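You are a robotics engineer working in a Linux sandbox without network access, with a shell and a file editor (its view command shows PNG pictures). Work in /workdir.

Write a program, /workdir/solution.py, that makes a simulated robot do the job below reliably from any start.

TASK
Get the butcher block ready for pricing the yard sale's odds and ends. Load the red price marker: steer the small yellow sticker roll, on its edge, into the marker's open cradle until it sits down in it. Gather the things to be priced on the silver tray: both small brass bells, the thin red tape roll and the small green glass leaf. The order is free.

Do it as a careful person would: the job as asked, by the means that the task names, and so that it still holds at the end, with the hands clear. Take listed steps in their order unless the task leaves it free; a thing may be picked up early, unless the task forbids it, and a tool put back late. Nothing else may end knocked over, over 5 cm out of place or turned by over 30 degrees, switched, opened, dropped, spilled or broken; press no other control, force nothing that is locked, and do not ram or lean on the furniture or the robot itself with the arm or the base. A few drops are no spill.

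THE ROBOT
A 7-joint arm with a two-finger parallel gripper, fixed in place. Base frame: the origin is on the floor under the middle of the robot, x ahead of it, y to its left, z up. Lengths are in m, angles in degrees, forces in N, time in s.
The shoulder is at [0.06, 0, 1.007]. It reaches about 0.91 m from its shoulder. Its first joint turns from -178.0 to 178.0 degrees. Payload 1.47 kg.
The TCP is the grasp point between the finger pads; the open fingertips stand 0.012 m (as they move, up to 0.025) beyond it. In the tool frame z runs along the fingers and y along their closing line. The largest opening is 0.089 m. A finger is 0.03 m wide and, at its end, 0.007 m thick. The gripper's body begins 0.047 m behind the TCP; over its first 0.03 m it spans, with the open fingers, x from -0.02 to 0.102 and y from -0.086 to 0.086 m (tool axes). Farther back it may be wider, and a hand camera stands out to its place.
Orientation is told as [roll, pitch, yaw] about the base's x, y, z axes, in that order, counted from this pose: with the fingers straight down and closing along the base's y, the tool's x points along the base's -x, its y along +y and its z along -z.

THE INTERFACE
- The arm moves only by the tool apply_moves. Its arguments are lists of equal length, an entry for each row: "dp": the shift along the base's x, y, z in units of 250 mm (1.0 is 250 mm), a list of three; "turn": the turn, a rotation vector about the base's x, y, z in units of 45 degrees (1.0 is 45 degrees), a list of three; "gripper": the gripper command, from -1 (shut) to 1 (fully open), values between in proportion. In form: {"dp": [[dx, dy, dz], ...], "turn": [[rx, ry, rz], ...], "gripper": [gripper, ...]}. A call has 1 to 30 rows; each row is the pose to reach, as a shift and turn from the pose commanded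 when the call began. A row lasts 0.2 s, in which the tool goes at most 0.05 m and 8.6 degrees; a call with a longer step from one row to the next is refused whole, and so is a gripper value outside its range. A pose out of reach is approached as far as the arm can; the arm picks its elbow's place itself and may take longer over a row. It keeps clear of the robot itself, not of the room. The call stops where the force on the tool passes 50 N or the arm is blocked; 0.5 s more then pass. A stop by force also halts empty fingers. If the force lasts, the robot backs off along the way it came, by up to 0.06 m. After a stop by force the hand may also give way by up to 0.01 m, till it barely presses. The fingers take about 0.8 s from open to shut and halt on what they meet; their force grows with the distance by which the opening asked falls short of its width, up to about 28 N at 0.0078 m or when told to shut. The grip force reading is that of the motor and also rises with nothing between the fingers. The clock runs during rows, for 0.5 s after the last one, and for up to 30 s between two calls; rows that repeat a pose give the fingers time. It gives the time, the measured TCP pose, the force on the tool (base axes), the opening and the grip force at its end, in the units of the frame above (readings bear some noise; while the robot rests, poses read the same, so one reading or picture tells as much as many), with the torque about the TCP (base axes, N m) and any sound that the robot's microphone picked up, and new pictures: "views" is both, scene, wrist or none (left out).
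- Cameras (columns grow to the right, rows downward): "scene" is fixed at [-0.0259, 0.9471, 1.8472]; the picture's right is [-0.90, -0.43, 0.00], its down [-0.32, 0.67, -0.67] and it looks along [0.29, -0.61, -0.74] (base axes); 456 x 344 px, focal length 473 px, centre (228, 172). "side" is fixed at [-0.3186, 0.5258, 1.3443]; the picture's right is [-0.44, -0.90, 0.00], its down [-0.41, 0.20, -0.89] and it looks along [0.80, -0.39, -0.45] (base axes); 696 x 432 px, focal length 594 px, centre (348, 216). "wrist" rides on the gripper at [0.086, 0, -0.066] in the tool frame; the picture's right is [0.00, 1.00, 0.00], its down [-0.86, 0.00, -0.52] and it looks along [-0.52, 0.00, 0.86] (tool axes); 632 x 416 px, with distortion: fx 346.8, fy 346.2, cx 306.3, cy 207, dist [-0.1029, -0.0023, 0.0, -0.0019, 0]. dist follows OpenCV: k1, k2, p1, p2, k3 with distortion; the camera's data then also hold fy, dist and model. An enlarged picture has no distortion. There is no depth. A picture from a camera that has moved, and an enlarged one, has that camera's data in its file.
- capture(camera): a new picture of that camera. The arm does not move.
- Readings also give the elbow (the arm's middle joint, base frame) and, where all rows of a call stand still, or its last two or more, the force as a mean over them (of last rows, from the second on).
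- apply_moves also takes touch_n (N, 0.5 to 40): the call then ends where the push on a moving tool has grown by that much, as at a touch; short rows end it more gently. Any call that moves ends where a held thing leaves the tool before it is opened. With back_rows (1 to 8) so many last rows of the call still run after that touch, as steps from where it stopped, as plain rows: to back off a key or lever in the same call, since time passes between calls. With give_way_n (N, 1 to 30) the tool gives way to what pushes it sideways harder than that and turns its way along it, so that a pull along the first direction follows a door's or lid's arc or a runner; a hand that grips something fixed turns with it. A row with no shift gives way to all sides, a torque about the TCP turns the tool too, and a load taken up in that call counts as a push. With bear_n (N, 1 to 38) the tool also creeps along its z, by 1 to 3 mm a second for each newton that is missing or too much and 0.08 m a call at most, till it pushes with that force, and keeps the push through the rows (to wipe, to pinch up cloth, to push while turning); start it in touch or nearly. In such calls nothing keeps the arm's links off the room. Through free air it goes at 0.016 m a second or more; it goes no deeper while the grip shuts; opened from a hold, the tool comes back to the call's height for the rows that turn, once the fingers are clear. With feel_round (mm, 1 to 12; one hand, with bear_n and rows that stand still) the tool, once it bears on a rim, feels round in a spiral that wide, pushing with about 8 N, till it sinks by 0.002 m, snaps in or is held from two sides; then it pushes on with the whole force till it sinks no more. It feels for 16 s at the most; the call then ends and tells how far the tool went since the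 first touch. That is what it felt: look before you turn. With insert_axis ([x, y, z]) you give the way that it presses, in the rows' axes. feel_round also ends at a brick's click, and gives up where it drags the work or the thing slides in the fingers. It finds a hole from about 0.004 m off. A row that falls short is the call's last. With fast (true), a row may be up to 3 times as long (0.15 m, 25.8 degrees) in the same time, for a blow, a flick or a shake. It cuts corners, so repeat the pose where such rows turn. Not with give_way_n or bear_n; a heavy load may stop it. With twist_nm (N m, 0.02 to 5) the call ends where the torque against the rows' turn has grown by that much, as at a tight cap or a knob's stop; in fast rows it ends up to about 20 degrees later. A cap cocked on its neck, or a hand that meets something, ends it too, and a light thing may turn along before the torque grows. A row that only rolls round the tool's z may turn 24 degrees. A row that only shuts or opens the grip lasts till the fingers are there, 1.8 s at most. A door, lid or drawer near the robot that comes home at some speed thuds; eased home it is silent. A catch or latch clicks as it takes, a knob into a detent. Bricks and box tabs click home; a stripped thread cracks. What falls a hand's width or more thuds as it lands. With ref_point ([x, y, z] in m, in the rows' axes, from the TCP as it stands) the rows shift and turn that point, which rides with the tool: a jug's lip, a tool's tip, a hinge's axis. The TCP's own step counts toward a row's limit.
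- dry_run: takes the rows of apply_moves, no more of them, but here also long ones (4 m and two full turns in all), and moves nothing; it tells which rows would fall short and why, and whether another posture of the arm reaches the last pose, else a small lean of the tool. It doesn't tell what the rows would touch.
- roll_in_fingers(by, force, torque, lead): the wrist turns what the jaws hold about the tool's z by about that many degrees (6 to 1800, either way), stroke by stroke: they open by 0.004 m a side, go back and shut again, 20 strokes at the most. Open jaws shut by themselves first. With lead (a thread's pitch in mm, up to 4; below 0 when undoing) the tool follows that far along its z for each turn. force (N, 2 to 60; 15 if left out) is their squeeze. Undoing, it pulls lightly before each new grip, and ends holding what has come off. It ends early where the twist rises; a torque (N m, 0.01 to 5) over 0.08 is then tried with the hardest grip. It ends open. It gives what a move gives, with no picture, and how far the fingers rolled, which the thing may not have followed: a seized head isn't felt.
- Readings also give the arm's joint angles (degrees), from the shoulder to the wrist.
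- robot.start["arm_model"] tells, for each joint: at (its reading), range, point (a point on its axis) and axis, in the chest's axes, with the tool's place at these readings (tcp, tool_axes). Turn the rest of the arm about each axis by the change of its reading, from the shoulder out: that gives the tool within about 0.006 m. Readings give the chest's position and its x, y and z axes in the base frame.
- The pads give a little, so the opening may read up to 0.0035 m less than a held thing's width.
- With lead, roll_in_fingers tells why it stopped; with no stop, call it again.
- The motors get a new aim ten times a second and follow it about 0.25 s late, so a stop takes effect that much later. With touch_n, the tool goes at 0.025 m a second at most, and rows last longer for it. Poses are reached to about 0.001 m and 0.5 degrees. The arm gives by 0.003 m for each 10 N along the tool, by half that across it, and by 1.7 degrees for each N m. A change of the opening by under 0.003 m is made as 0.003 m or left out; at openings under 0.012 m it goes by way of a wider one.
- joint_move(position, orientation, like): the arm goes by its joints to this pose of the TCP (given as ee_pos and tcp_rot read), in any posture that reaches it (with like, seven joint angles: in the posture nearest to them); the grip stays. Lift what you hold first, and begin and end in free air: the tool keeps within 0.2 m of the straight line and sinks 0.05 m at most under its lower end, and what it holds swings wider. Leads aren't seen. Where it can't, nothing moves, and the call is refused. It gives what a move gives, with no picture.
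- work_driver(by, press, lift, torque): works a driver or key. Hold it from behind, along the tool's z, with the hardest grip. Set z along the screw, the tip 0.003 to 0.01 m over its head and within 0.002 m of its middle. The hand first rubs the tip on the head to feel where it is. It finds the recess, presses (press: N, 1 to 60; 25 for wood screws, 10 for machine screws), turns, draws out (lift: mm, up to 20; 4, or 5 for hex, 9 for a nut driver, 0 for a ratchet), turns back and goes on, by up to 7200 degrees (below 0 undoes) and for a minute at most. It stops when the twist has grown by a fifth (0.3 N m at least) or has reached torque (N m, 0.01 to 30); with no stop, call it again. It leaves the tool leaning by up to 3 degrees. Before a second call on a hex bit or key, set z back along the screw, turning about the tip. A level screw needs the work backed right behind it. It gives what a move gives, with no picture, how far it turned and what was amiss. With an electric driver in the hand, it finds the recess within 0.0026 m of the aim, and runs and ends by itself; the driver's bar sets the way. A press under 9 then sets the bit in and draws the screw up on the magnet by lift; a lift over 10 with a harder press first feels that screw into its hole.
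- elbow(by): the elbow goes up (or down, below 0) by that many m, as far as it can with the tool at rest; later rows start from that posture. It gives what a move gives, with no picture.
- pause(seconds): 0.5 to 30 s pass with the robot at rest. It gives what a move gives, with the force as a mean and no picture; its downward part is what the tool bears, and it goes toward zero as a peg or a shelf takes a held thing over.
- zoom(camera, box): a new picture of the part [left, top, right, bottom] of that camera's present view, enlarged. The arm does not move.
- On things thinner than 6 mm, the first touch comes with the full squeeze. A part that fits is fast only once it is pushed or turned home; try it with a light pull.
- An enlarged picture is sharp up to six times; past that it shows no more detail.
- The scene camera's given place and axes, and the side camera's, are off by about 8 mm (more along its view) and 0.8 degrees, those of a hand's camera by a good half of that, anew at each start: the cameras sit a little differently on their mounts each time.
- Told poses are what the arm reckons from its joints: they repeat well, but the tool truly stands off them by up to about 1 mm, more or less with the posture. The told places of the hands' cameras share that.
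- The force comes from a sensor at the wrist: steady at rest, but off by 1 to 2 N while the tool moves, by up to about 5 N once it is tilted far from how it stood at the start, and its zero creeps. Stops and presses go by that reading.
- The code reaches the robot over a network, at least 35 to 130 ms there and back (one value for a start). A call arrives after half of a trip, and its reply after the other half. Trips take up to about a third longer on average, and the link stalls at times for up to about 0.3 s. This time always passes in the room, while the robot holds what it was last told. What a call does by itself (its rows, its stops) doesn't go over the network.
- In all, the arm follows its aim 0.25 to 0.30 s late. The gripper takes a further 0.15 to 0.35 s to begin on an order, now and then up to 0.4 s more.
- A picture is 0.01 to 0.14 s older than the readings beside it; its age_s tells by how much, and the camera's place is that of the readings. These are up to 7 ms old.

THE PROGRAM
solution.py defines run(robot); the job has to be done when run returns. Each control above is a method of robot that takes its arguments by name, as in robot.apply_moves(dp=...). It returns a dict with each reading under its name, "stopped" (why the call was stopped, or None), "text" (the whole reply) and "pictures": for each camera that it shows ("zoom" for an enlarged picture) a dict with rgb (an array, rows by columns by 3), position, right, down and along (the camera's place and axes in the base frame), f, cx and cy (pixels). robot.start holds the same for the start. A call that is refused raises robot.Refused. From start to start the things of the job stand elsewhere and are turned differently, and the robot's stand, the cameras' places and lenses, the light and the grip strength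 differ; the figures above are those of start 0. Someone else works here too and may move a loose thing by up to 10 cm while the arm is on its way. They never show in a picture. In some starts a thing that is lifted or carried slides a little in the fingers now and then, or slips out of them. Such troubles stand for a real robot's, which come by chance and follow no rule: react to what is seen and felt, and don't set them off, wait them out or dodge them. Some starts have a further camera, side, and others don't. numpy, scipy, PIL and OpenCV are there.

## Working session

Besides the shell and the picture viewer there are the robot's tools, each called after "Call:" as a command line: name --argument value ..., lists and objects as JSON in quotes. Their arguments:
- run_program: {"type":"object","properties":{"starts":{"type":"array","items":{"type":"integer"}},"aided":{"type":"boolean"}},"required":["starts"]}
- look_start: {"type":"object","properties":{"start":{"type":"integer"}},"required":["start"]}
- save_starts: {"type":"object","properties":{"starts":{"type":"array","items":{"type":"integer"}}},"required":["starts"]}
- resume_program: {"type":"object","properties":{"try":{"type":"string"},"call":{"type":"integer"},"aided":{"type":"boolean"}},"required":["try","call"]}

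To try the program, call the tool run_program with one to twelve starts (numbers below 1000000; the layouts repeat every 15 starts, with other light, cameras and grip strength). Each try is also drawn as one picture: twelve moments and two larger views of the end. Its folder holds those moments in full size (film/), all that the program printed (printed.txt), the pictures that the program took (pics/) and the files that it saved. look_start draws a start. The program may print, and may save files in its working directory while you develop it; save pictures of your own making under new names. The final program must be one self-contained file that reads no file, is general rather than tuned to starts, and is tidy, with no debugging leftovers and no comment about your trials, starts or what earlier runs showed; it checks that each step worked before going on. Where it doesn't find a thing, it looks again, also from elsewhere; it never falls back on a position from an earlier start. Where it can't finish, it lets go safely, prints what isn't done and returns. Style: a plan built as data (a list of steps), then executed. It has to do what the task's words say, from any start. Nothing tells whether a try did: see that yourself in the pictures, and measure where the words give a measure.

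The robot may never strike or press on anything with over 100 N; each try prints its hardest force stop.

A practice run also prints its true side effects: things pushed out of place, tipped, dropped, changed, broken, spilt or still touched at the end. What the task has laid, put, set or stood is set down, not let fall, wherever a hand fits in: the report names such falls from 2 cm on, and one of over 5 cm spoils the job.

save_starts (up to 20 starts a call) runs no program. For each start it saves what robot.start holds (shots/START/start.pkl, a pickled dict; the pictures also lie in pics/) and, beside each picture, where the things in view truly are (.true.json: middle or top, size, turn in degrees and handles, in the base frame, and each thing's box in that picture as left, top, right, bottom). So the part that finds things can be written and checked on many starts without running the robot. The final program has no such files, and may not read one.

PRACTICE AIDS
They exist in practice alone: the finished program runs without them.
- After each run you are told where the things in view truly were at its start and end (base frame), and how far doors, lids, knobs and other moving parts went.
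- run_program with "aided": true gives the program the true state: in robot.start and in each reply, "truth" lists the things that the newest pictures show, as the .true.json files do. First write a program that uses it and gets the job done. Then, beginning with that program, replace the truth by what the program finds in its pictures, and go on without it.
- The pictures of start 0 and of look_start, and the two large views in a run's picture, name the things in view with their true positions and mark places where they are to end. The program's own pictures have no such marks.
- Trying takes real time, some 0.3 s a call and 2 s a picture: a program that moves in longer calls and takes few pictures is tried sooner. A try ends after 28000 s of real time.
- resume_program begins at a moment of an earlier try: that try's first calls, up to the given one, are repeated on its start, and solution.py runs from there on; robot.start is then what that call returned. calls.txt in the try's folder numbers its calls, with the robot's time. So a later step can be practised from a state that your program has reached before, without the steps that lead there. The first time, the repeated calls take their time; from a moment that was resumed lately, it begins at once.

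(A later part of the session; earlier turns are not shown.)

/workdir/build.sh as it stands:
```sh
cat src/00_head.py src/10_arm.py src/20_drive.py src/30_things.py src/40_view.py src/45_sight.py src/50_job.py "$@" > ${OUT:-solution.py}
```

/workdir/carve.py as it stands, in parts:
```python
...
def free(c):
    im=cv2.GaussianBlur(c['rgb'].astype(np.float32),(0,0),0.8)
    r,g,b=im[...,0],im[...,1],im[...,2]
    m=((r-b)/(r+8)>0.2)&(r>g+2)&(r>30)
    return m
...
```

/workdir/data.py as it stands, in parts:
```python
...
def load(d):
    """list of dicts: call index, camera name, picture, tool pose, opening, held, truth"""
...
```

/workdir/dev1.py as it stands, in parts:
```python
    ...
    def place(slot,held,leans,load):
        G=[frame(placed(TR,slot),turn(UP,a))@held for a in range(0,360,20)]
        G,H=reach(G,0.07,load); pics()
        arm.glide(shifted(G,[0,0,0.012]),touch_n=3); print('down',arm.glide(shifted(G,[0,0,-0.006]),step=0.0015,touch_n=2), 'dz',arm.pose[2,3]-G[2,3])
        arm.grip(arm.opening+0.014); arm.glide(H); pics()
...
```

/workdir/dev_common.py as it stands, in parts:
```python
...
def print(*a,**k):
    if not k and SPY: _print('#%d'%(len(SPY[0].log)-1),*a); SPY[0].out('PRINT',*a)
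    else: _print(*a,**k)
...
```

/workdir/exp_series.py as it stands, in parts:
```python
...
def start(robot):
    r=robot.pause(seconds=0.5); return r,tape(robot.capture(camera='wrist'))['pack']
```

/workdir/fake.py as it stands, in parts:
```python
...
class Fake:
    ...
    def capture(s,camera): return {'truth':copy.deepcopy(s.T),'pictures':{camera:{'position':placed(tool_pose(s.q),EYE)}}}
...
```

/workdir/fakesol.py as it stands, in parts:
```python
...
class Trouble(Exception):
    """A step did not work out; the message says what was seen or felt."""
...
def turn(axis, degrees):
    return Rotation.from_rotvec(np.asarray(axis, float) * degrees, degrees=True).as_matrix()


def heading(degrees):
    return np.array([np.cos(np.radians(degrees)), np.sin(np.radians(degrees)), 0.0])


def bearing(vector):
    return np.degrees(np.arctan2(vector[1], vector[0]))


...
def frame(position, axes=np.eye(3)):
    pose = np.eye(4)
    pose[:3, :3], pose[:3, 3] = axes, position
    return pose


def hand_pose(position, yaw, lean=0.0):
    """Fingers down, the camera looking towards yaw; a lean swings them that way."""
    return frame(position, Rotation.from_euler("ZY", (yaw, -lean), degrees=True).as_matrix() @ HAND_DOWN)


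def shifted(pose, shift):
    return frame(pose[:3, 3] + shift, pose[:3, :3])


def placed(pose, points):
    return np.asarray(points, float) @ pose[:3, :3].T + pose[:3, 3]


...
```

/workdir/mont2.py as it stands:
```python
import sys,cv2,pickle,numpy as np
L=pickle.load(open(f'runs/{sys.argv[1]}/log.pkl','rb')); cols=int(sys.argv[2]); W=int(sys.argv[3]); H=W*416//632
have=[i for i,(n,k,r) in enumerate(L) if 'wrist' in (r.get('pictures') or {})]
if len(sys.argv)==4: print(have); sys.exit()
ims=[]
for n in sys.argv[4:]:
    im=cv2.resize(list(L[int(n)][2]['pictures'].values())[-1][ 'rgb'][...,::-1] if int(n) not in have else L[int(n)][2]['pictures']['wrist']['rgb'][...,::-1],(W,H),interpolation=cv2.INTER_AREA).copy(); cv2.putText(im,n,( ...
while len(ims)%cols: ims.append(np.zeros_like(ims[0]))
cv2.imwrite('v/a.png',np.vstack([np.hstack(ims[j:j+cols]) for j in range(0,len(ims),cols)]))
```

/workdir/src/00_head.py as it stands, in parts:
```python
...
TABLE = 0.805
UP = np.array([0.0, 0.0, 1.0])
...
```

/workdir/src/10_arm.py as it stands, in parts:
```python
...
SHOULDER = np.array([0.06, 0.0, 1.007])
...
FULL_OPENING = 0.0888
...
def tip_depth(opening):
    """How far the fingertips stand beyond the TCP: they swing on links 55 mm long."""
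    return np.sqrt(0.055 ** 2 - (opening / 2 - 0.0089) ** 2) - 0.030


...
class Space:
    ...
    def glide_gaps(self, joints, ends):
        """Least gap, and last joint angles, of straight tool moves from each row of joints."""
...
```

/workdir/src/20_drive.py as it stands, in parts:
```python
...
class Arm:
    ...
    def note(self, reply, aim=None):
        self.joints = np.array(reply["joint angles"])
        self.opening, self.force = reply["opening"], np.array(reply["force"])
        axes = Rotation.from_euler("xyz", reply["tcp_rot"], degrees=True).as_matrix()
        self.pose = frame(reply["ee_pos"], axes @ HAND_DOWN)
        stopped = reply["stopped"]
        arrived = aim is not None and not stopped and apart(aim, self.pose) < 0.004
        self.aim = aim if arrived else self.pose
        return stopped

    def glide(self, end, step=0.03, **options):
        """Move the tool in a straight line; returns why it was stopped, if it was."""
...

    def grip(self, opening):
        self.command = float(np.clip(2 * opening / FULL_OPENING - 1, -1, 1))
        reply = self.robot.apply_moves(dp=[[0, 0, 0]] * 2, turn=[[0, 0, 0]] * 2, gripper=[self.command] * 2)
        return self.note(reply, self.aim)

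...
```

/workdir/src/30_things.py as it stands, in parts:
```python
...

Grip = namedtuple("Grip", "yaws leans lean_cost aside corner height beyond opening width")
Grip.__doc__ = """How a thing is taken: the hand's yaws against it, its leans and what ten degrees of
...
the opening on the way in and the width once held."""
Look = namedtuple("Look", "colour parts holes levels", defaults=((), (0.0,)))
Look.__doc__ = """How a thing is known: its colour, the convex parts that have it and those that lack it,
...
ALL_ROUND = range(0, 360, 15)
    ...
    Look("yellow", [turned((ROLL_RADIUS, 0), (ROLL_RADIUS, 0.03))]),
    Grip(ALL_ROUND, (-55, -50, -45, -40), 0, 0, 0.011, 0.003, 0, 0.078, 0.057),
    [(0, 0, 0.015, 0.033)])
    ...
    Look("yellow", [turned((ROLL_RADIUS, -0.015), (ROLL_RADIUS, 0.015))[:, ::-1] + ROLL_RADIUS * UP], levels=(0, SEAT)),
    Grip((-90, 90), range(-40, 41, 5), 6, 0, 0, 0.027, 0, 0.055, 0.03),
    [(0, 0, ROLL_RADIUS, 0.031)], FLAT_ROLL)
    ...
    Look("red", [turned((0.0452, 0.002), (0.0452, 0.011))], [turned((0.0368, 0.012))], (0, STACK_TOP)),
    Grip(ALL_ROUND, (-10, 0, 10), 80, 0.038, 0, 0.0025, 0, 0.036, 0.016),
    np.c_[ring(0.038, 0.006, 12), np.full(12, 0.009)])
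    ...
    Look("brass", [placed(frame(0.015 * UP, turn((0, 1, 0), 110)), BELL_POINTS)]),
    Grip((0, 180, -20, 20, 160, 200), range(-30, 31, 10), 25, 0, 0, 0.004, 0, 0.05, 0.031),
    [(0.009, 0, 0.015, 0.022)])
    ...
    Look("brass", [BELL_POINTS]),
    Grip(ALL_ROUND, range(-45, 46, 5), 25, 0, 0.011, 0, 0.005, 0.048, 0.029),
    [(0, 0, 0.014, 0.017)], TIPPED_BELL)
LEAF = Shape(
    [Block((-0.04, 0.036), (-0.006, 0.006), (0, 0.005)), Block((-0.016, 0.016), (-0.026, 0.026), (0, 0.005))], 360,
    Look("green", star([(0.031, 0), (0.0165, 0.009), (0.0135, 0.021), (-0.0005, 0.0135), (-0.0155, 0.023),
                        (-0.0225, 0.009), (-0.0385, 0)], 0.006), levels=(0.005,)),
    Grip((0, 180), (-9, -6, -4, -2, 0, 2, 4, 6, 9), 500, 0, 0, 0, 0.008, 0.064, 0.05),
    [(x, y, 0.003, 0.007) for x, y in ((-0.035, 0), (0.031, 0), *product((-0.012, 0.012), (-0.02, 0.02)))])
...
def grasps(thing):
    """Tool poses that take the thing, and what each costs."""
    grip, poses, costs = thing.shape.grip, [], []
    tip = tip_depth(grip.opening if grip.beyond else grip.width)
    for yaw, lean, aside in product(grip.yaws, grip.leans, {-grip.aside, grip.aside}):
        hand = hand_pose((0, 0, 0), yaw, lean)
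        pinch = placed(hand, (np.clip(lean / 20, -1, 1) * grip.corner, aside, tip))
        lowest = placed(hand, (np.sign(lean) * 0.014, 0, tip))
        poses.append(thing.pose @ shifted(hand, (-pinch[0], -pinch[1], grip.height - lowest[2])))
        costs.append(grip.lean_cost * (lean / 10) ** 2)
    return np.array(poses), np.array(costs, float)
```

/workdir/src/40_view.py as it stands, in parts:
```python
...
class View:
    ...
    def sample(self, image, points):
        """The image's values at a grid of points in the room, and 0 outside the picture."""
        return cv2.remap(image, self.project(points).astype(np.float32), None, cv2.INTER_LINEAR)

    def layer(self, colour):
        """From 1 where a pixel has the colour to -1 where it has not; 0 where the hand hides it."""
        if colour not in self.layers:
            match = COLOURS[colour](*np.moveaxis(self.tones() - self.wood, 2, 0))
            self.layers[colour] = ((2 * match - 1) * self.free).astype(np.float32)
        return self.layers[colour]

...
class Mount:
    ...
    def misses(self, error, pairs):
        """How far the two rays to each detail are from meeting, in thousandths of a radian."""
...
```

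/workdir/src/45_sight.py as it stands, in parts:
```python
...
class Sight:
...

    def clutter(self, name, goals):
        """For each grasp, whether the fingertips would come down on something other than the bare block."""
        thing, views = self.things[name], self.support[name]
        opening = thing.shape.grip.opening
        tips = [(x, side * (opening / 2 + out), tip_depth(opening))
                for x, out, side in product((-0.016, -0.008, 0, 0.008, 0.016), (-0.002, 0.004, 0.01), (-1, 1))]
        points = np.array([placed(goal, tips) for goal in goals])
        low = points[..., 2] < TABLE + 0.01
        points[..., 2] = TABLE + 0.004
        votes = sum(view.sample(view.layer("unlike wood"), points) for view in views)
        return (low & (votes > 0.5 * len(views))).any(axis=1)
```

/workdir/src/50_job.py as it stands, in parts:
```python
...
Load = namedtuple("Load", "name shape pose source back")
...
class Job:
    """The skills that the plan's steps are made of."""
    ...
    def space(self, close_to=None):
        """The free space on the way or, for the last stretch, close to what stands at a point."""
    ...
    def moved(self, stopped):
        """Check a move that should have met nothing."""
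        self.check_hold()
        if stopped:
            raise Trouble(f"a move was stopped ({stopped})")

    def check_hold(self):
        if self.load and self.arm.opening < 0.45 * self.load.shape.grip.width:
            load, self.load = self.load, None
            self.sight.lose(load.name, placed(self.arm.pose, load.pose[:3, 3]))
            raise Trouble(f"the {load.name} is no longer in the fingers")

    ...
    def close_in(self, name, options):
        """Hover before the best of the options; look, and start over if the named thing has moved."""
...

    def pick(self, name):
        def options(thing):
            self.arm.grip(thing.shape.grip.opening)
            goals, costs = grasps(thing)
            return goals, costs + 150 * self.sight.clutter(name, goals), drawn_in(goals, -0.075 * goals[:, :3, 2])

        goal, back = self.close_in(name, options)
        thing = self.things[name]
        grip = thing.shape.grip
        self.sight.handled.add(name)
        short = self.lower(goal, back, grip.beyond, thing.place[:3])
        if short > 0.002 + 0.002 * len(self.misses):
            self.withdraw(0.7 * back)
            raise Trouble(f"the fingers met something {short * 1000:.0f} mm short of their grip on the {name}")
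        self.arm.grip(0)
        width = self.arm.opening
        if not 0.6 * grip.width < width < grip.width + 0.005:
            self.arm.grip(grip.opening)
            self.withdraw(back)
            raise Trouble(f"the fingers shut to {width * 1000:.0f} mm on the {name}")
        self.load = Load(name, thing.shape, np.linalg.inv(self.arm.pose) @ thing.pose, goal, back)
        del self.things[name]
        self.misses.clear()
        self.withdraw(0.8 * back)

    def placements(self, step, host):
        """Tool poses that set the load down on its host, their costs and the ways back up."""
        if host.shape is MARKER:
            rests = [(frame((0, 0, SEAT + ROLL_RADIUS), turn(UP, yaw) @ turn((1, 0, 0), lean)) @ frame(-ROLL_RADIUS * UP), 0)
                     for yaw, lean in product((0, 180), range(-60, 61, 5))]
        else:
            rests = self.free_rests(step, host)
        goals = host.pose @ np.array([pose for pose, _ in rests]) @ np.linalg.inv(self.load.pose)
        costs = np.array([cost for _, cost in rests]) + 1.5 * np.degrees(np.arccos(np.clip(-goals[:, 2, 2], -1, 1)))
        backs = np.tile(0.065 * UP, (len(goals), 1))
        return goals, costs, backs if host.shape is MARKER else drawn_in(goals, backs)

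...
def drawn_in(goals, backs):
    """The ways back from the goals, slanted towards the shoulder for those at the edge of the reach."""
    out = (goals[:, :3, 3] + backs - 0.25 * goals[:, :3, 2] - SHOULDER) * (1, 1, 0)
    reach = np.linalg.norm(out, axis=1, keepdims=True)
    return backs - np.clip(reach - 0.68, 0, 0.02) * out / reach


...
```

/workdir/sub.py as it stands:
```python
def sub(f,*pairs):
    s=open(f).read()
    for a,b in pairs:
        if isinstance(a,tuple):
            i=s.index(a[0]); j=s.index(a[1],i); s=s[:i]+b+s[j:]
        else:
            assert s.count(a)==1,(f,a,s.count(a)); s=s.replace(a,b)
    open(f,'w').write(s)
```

```bash
cd /workdir && cat > e2.py <<'EOF'
from sub import sub
sub('src/20_drive.py',
("""        self.opening, self.force = reply["opening"], np.array(reply["force"])
""","""        self.opening, self.squeeze = reply["opening"], reply["grasp_force"]
"""),
("""    def grip(self, opening):
        self.command = float(np.clip(2 * opening / FULL_OPENING - 1, -1, 1))
""","""    def set_fingers(self, opening):
        \"\"\"Ask for this opening from the next move on; one under 12 mm is taken as shut.\"\"\"
        self.command = min(2 * float(opening) / FULL_OPENING - 1, 1.0) if opening > 0.012 else -1.0

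    def grip(self, opening, rise=0.0):
        \"\"\"Open or shut the fingers, with the tool at rest or slowly rising by so much.\"\"\"
        self.set_fingers(opening)
        if rise:
            return self.glide(shifted(self.aim, rise * UP), 0.001)
"""))
sub('src/30_things.py',
(('Grip = namedtuple','Look = namedtuple'),
'''Grip = namedtuple("Grip", "yaws leans lean_cost opening width height beyond rise aside corner spare_yaws",
                  defaults=(0, 0, 0, 0, 0, ()))
Grip.__doc__ = """How a thing is taken.

yaws, spare_yaws: the hand's yaws against the thing, of first and of second choice
leans, lean_cost: the hand's leans, and what ten degrees of lean cost
opening, width: the fingers' opening on the way in, and once they hold it
height, beyond: the fingertips' height over its foot, and how far beyond that they feel for the ground
rise: how far the hand rises while it shuts, so that the thing does not bear on a loose one under it
aside, corner: how far aside of its middle the pads meet, and how far towards a leaning finger's low corner
"""
'''),
("Grip(ALL_ROUND, (-55, -50, -45, -40), 0, 0, 0.011, 0.003, 0, 0.078, 0.057)","Grip(ALL_ROUND, (-55, -50, -45, -40), 0, opening=0.078, width=0.057, height=0.003, corner=0.011)"),
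("Grip((-90, 90), range(-40, 41, 5), 6, 0, 0, 0.027, 0, 0.055, 0.03)","Grip((-90, 90), range(-40, 41, 5), 6, opening=0.055, width=0.03, height=0.027)"),
("Grip(ALL_ROUND, (-10, 0, 10), 80, 0.038, 0, 0.0025, 0, 0.036, 0.016)","Grip(ALL_ROUND, (-10, 0, 10), 80, opening=0.036, width=0.016, height=0.002, rise=0.007, aside=0.0375)"),
("Grip((0, 180, -20, 20, 160, 200), range(-30, 31, 10), 25, 0, 0, 0.004, 0, 0.05, 0.031)","Grip((0, 180, -20, 20, 160, 200), range(-30, 31, 10), 25, opening=0.05, width=0.03, height=0.004)"),
("Grip(ALL_ROUND, range(-45, 46, 5), 25, 0, 0.011, 0, 0.005, 0.048, 0.029)","Grip(ALL_ROUND, range(-45, 46, 5), 25, opening=0.048, width=0.029, beyond=0.005, corner=0.011)"),
("Grip((0, 180), (-9, -6, -4, -2, 0, 2, 4, 6, 9), 500, 0, 0, 0, 0.008, 0.064, 0.05)","""Grip((0, 180), (-9, -6, -4, -2, 0, 2, 4, 6, 9), 500, opening=0.066, width=0.051, beyond=0.008,
         spare_yaws=(-137, -43, 43, 137))"""),
("product(grip.yaws, grip.leans, {-grip.aside, grip.aside})","product([*grip.yaws, *grip.spare_yaws], grip.leans, {-grip.aside, grip.aside})"),
("costs.append(grip.lean_cost * (lean / 10) ** 2)","costs.append(grip.lean_cost * (lean / 10) ** 2 + 100 * (yaw in grip.spare_yaws))"),
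)
sub('src/50_job.py',
("""    def check_hold(self):
""","""    def check_hold(self):
        if self.load and self.arm.squeeze < 8:
            self.arm.grip(0)
"""),
(("        self.arm.grip(0)\n        width = self.arm.opening","    def placements"),
'''        self.arm.grip(grip.width - 0.012, grip.rise)
        width = self.arm.opening
        if not -0.009 < width - grip.width < 0.007:
            self.arm.grip(grip.opening)
            self.withdraw(back)
            raise Trouble(f"the fingers shut to {width * 1000:.0f} mm on the {name}")
        held = np.linalg.inv(shifted(self.arm.pose, -grip.rise * UP)) @ thing.pose
        self.load = Load(name, thing.shape, held, goal, back)
        del self.things[name]
        self.misses.clear()
        self.arm.set_fingers(0)
        self.withdraw(self.way_out(thing.place[:3], 0.8 * back))

    def way_out(self, foot, back):
        """The way up from a grip; from the block's rim it also leads inwards, where that is free."""
        lamp = self.things["lamp"].place[:3]
        inwards = lamp + 0.15 * heading(bearing(SHOULDER - lamp)) - foot
        slanted = back[2] * UP + 0.06 * heading(bearing(inwards))
        gap = self.space(foot).glide_gaps(self.arm.joints, shifted(self.arm.aim, slanted)[None])[0][0]
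        return slanted if np.linalg.norm(foot - lamp) > 0.28 and gap > 0.02 else back

'''))
EOF
python3 e2.py && grep -n 'arm.force\|\.force' src/*.py; cat > dev4.py <<'EOF'


_drng=np.random.default_rng(int.from_bytes(os.urandom(4),'little')); DROPS={}
def _drop(job):
    print('TEST DROP',job.load.name,'at',placed(job.arm.pose,job.load.pose[:3,3]))
    job.arm.grip(job.arm.opening+0.012); job.arm.grip(0); job.moved(None)
_withdraw=Job.withdraw; _hop=Job.hop
def withdraw(s,back):
    if s.load and s.load.name not in DROPS:
        DROPS[s.load.name]=int(_drng.choice([0,0,0,1,2,3,4,5,99,99]))
        if DROPS[s.load.name]==0:
            _withdraw(s,0.6*back); _drop(s)
    _withdraw(s,back)
def hop(s,joints,space):
    r=_hop(s,joints,space)
    if s.load:
        DROPS[s.load.name]-=1
        if DROPS[s.load.name]==0: _drop(s)
    return r
Job.withdraw=withdraw; Job.hop=hop
EOF
sh build.sh dev_common.py && python3 -c "import solution"
```

```text
(no output)
```

```bash
cd /workdir && cat > dev5.py <<'EOF'


_run5=_run
def _run(spy):
    if not spy.start.get('pictures') or 'scene' not in spy.start['pictures']:
        pics={}
        for c in ('scene','side','wrist'):
            try: pics.update(spy.capture(camera=c)['pictures'])
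            except spy.Refused: pass
        spy.start=dict(spy.start,pictures=pics)
    _run5(spy)
EOF
sh build.sh dev_common.py dev5.py && python3 -c "import solution"
```

```text
(no output)
```

Call:
resume_program --try "012_start85" --call 142

```text
start 85: the program ran to its end; ended at 531 s after 91 calls; force stops 1, the hardest at 50 N; side effects: none; picture: runs/019_start85/film.png
truly, at the start (base frame, m): price sticker roll middle [0.39, 0.21, 0.833], turned 0.0 degrees; price marker cradle top [0.28, 0.179, 0.854], turned 0.0 degrees; electrical tape roll middle [0.347, -0.049, 0.895], turned 0.0 degrees; silver tray middle [0.397, 0.384, 0.811], turned -7.0 degrees; small brass bell middle [0.588, 0.415, 0.819], turned -156.0 degrees; small brass bell middle [0.65, 0.065, 0.819], turned 14.0 degrees; leaf suncatcher middle [0.725, -0.115, 0.812], turned 30.0 degrees; wavy table lamp middle [0.528, 0.126, 1.14], turned 0.0 degrees; price marker plunger middle [0.28, 0.11, 0.901], slid to -0.0 (shut 0.0, open 0.014); price marker middle [0.28, 0.122, 0.842], turned 0.0 degrees; price dial middle [0.22, 0.13, 0.847], turned to 0.0 degrees (shut 0.0, open 140.0); packing tape roll middle [0.345, -0.044, 0.865], turned 40.0 degrees; masking tape roll middle [0.343, -0.046, 0.823], turned 0.0 degrees; hanging rod middle [0.55, 0.028, 0.809], turned 3.0 degrees
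truly, at the end (base frame, m): price sticker roll middle [0.281, 0.182, 0.882], turned 0.0 degrees; price marker cradle top [0.28, 0.179, 0.854], turned 0.0 degrees; electrical tape roll middle [0.447, 0.376, 0.816], turned -80.0 degrees; silver tray middle [0.397, 0.384, 0.811], turned -6.0 degrees; small brass bell middle [0.331, 0.347, 0.824], turned 33.0 degrees; small brass bell middle [0.375, 0.352, 0.824], turned -79.0 degrees; leaf suncatcher middle [0.346, 0.42, 0.812], turned -32.0 degrees; price marker plunger middle [0.28, 0.11, 0.901], slid to -0.0 (shut 0.0, open 0.014); price dial middle [0.22, 0.13, 0.847], turned to 0.0 degrees (shut 0.0, open 140.0); price marker middle [0.28, 0.122, 0.842], turned 0.0 degrees; wavy table lamp middle [0.528, 0.126, 1.14], turned 0.0 degrees
truly, parts that move: price marker plunger slides from 0 (shut) to 14 (open) mm: -0 at the start, -0 to -0 on the way, -0 at the end; price dial turns from 0 (shut) to 140 (open) degrees: 0 at the start, 0 to 0 on the way, 0 at the end
#37 #37 stopped in row 2: the held thing left the tool; the commanded pose is now the measured one
#39 glass leaf: the fingers shut to 39 mm on the glass leaf
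#50 #50 stopped in row 2: the force on the tool passed its limit at 50 N (the readings are from after the stop); the commanded pose is now the measured one
#51 LOST glass leaf [ 0.7389 -0.1279  0.8113]
#51 glass leaf: the glass leaf is no longer in the fingers
#91 done: the marker is loaded and the things to be priced are on the tray
```

```bash
cd /workdir && awk '/#31 /,/#72 /' runs/019_start85/spy.txt | grep -v 'joint t' | cut -c1-200; python3 mont2.py 019_start85 3 500
```

```text
NOTE glass leaf [ 0.7307 -0.1171  0.81   41.8512] 0.68/1.00 0.73/1.00 0.78/1.00
   #34 apply t427.4 [0.7295, -0.1176, 0.8702] [0.0, 0.0, -138.3] F [0.0, -0.1, 0.2] w 0.0661 0.0 [-20, 50, 19, 61, -15, 71, -45]   
   #35 apply t429.9 [0.7306, -0.1168, 0.8419] [0.0, 0.0, -138.3] F [0.0, 0.1, -0.2] w 0.0661 0.0 [-20, 52, 18, 62, -16, 68, -44]   
   #36 apply t433.0 [0.731, -0.1172, 0.8294] [-0.1, 0.0, -138.3] F [-0.2, 0.2, 0.7] w 0.0664 0.1 [-20, 53, 18, 63, -16, 66, -44]  stopped in row 13: the force on the tool changed by as much as was ask
SHORT -0.0 None
PRINT #37 stopped in row 2: the held thing left the tool; the commanded pose is now the measured one
   #37 apply t436.0 [0.7323, -0.1168, 0.8349] [0.4, 0.5, -138.2] F [-0.8, 0.3, 1.9] w 0.0389 0.0 [-21, 52, 18, 63, -16, 66, -44]  stopped in row 2: the held thing left the tool; the commanded pose is 
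   #38 apply t437.6 [0.7324, -0.1165, 0.834] [0.4, 0.5, -138.2] F [-0.4, -0.1, 0.0] w 0.0661 0.1 [-21, 52, 18, 63, -16, 66, -44]   mean force: [-0.33, 0.13, 0.74]
   #39 apply t439.3 [0.7316, -0.1166, 0.9082] [0.3, 0.5, -138.1] F [-0.1, 0.1, -0.1] w 0.0661 0.0 [-20, 49, 19, 56, -14, 76, -46]   
PRINT glass leaf: the fingers shut to 39 mm on the glass leaf
   #40 apply t440.3 [0.7315, -0.1165, 0.9084] [0.4, 0.5, -138.2] F [-0.2, 0.2, -0.1] w 0.0661 0.0 [-20, 49, 19, 57, -14, 76, -46]   mean force: [-0.17, 0.27, 0.02]
NOTE glass leaf [ 0.74   -0.1271  0.81   42.7028] 0.54/1.00
   #43 apply t444.6 [0.7302, -0.117, 0.905] [0.1, 0.0, -95.0] F [-0.3, 0.0, 0.1] w 0.0661 0.0 [-21, 50, 21, 56, -16, 76, -88]   mean force: [-0.12, -0.04, -0.04]
NOTE glass leaf [ 0.7397 -0.1269  0.81   42.4745] 0.54/1.00 0.60/1.00
   #46 apply t448.7 [0.7337, -0.1258, 0.8691] [0.0, 0.0, -94.7] F [-0.2, -0.1, 0.1] w 0.0661 0.1 [-21, 52, 20, 58, -17, 73, -89]   
   #47 apply t450.4 [0.7386, -0.1264, 0.841] [0.0, 0.0, -94.7] F [0.0, -0.3, 0.4] w 0.0661 0.0 [-21, 55, 20, 57, -17, 70, -88]   
   #48 apply t453.6 [0.7399, -0.1267, 0.8295] [-0.1, 0.0, -94.7] F [0.0, -0.2, 0.6] w 0.0661 0.1 [-21, 56, 20, 57, -18, 69, -88]  stopped in row 13: the force on the tool changed by as much as was ask
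SHORT 0.0 None
   #49 apply t455.1 [0.7405, -0.127, 0.8328] [0.2, 0.0, -94.8] F [-1.5, 0.0, 4.9] w 0.052 27.3 [-21, 56, 20, 57, -17, 69, -88]   mean force: [-1.32, 0.09, 3.68]
PRINT #50 stopped in row 2: the force on the tool passed its limit at 50 N (the readings are from after the stop); the commanded pose is now the measured one
   #50 apply t456.0 [0.7391, -0.1276, 0.835] [0.3, 0.0, -94.8] F [-2.1, 0.0, 3.5] w 0.0292 0.2 [-21, 55, 20, 58, -17, 69, -88]  stopped in row 2: the force on the tool passed its limit at 50 N (the re
   #51 apply t457.0 [0.7397, -0.128, 0.8341] [0.2, 0.0, -94.8] F [-1.1, 0.1, 1.5] w 0.0 22.2 [-21, 56, 20, 57, -17, 69, -88]   mean force: [-0.89, 0.08, 2.51] | stops so far: 1, the hardest at 50 N
PRINT LOST glass leaf [ 0.7389 -0.1279  0.8113]
PRINT glass leaf: the glass leaf is no longer in the fingers
   #52 apply t458.0 [0.7399, -0.1275, 0.8743] [0.3, 0.0, -94.8] F [0.4, 0.0, -0.4] w 0.0 22.8 [-20, 54, 20, 54, -17, 74, -89]   stops so far: 1, the hardest at 50 N
NOTE glass leaf [ 0.7591 -0.1301  0.81   41.1963] 0.74/1.00
   #56 apply t464.7 [0.7498, -0.125, 1.1444] [0.2, 25.0, -164.9] F [0.0, 0.2, -0.2] w 0.0655 0.0 [-22, 34, 15, 50, 2, 74, -26]   mean force: [0.04, 0.2, -0.08] | stops so far: 1, the hardest at 50 N
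NOTE glass leaf [ 0.7592 -0.1294  0.81   41.0933] 0.71/1.00 0.84/1.00
   #60 apply t469.7 [0.7494, -0.1271, 0.8681] [0.0, 0.0, 178.3] F [-0.5, 0.2, 0.1] w 0.0655 0.0 [-18, 58, 19, 47, -16, 77, -3]   stops so far: 1, the hardest at 50 N
   #61 apply t471.4 [0.7559, -0.128, 0.8407] [0.0, 0.1, 178.3] F [-0.3, 0.3, -0.2] w 0.0655 0.2 [-18, 62, 18, 45, -16, 75, -3]   stops so far: 1, the hardest at 50 N
   #62 apply t475.3 [0.7609, -0.1297, 0.8245] [0.0, 0.1, 178.3] F [0.3, -0.7, 1.0] w 0.0655 0.1 [-17, 65, 18, 42, -16, 75, -4]  stopped in row 17: the force on the tool changed by as much as was asked
SHORT -5.2 None
   #63 apply t476.8 [0.7609, -0.1293, 0.8268] [-0.3, 0.1, 178.3] F [0.3, 0.9, 2.7] w 0.0563 28.5 [-17, 65, 18, 41, -16, 76, -4]   mean force: [-0.07, 0.67, 2.43] | stops so far: 1, the hardest at 50 N
   #64 apply t478.8 [0.7082, -0.1002, 0.8846] [-0.1, 0.1, 178.3] F [-0.2, -0.2, -0.1] w 0.0563 28.1 [-22, 43, 20, 71, -14, 68, 0]   stops so far: 1, the hardest at 50 N
[3, 5, 8, 15, 20, 23, 33, 42, 45, 55, 59, 73, 80, 83, 86, 88, 91]
```

```bash
cd /workdir && cat > e3.py <<'EOF'
from sub import sub
s=open('src/45_sight.py').read()
i=s.index('    def clutter(')
s=s[:i]+'''    def under_tips(self, name, goals, colour):
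        """For each grasp and each of the two fingers, whether its tip would come down on that colour."""
        opening, views = self.things[name].shape.grip.opening, self.support[name]
        tips = [(x, side * (opening / 2 + out), tip_depth(opening))
                for side, x, out in product((-1, 1), (-0.016, -0.008, 0, 0.008, 0.016), (-0.002, 0.004, 0.01))]
        points = np.array([placed(goal, tips) for goal in goals])
        low = points[..., 2] < TABLE + 0.01
        points[..., 2] = TABLE + 0.004
        votes = sum(view.sample(view.layer(colour), points) for view in views)
        return (low & (votes > 0.5 * len(views))).reshape(len(goals), 2, -1).any(axis=2)


'''
open('src/45_sight.py','w').write(s)
sub('src/50_job.py',
(("    def pick(self, name):","        thing = self.things[name]\n        grip ="),
'''    def ways_in(self, name, thing):
        """Tool poses that take the thing, their costs and the ways back up; fingers do best on the bare block.

        A leaf that has been dropped may lie across the edge of a pane, so the hand then rolls by that step.
        """
        self.arm.grip(thing.shape.grip.opening)
        goals, costs = grasps(thing)
        on_clutter, on_pane = (self.sight.under_tips(name, goals, colour) for colour in ("unlike wood", "pale"))
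        costs += 150 * on_clutter.any(axis=1) + 150 * on_pane.any(axis=1)
        if thing.shape is LEAF and name in self.sight.handled:
            tips = tip_depth(self.arm.opening) * UP
            rolls = [frame(tips, turn((1, 0, 0), 4.0 * first - 4.0 * second)) @ frame(-tips) for first, second in on_pane]
            goals = goals @ np.array(rolls)
        return goals, costs, drawn_in(goals, -0.075 * goals[:, :3, 2])

    def pick(self, name):
        goal, back = self.close_in(name, lambda thing: self.ways_in(name, thing))
'''))
EOF
python3 e3.py && sh build.sh dev_common.py dev5.py && python3 - <<'EOF'
from solution import *
g=hand_pose((0,0,0),0); tips=tip_depth(0.066)*UP
r=g@frame(tips,turn((1,0,0),4.0))@frame(-tips)
print('first (side -1) on pane:',placed(r,[(0,-0.033,tips[2]),(0,0.033,tips[2])]))
EOF
```

```text
first (side -1) on pane: [[ 0.     -0.0329 -0.0171]
 [ 0.      0.0329 -0.0217]]
```

```bash
cd /workdir && ls && cat build.sh && wc -l src/* && ls tries 2>/dev/null | tail -30
```

```text
allfake.sh
ba.py
build.sh
cam0.pkl
caps.py
carve.py
data.py
dev1.py
dev2.py
dev3.py
dev4.py
dev5.py
dev_common.py
e1.py
e2.py
e3.py
exp_common.py
exp_series.py
fake.py
fakesol.py
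handeye.pkl
handeye0.pkl
kin.py
lib0.py
mont.py
mont2.py
ortho.py
over.py
pics
pv.py
runs
rv.py
shots
showvox.py
solution.py
src
start0
starts.pkl
sub.py
t1.py
t10.py
t11.py
t12.py
t13.py
t14.py
t15.py
t16.py
t17.py
t18.py
t19.py
t2.py
t20.py
t21.py
t22.py
t23.py
t3.py
t4.py
t5.py
t6.py
t7.py
t8.py
t9.py
two.sh
v
vox.pkl
cat src/00_head.py src/10_arm.py src/20_drive.py src/30_things.py src/40_view.py src/45_sight.py src/50_job.py "$@" > ${OUT:-solution.py}
   73 src/00_head.py
  317 src/10_arm.py
   49 src/20_drive.py
  137 src/30_things.py
  210 src/40_view.py
  189 src/45_sight.py
  449 src/50_job.py
 1424 total
```

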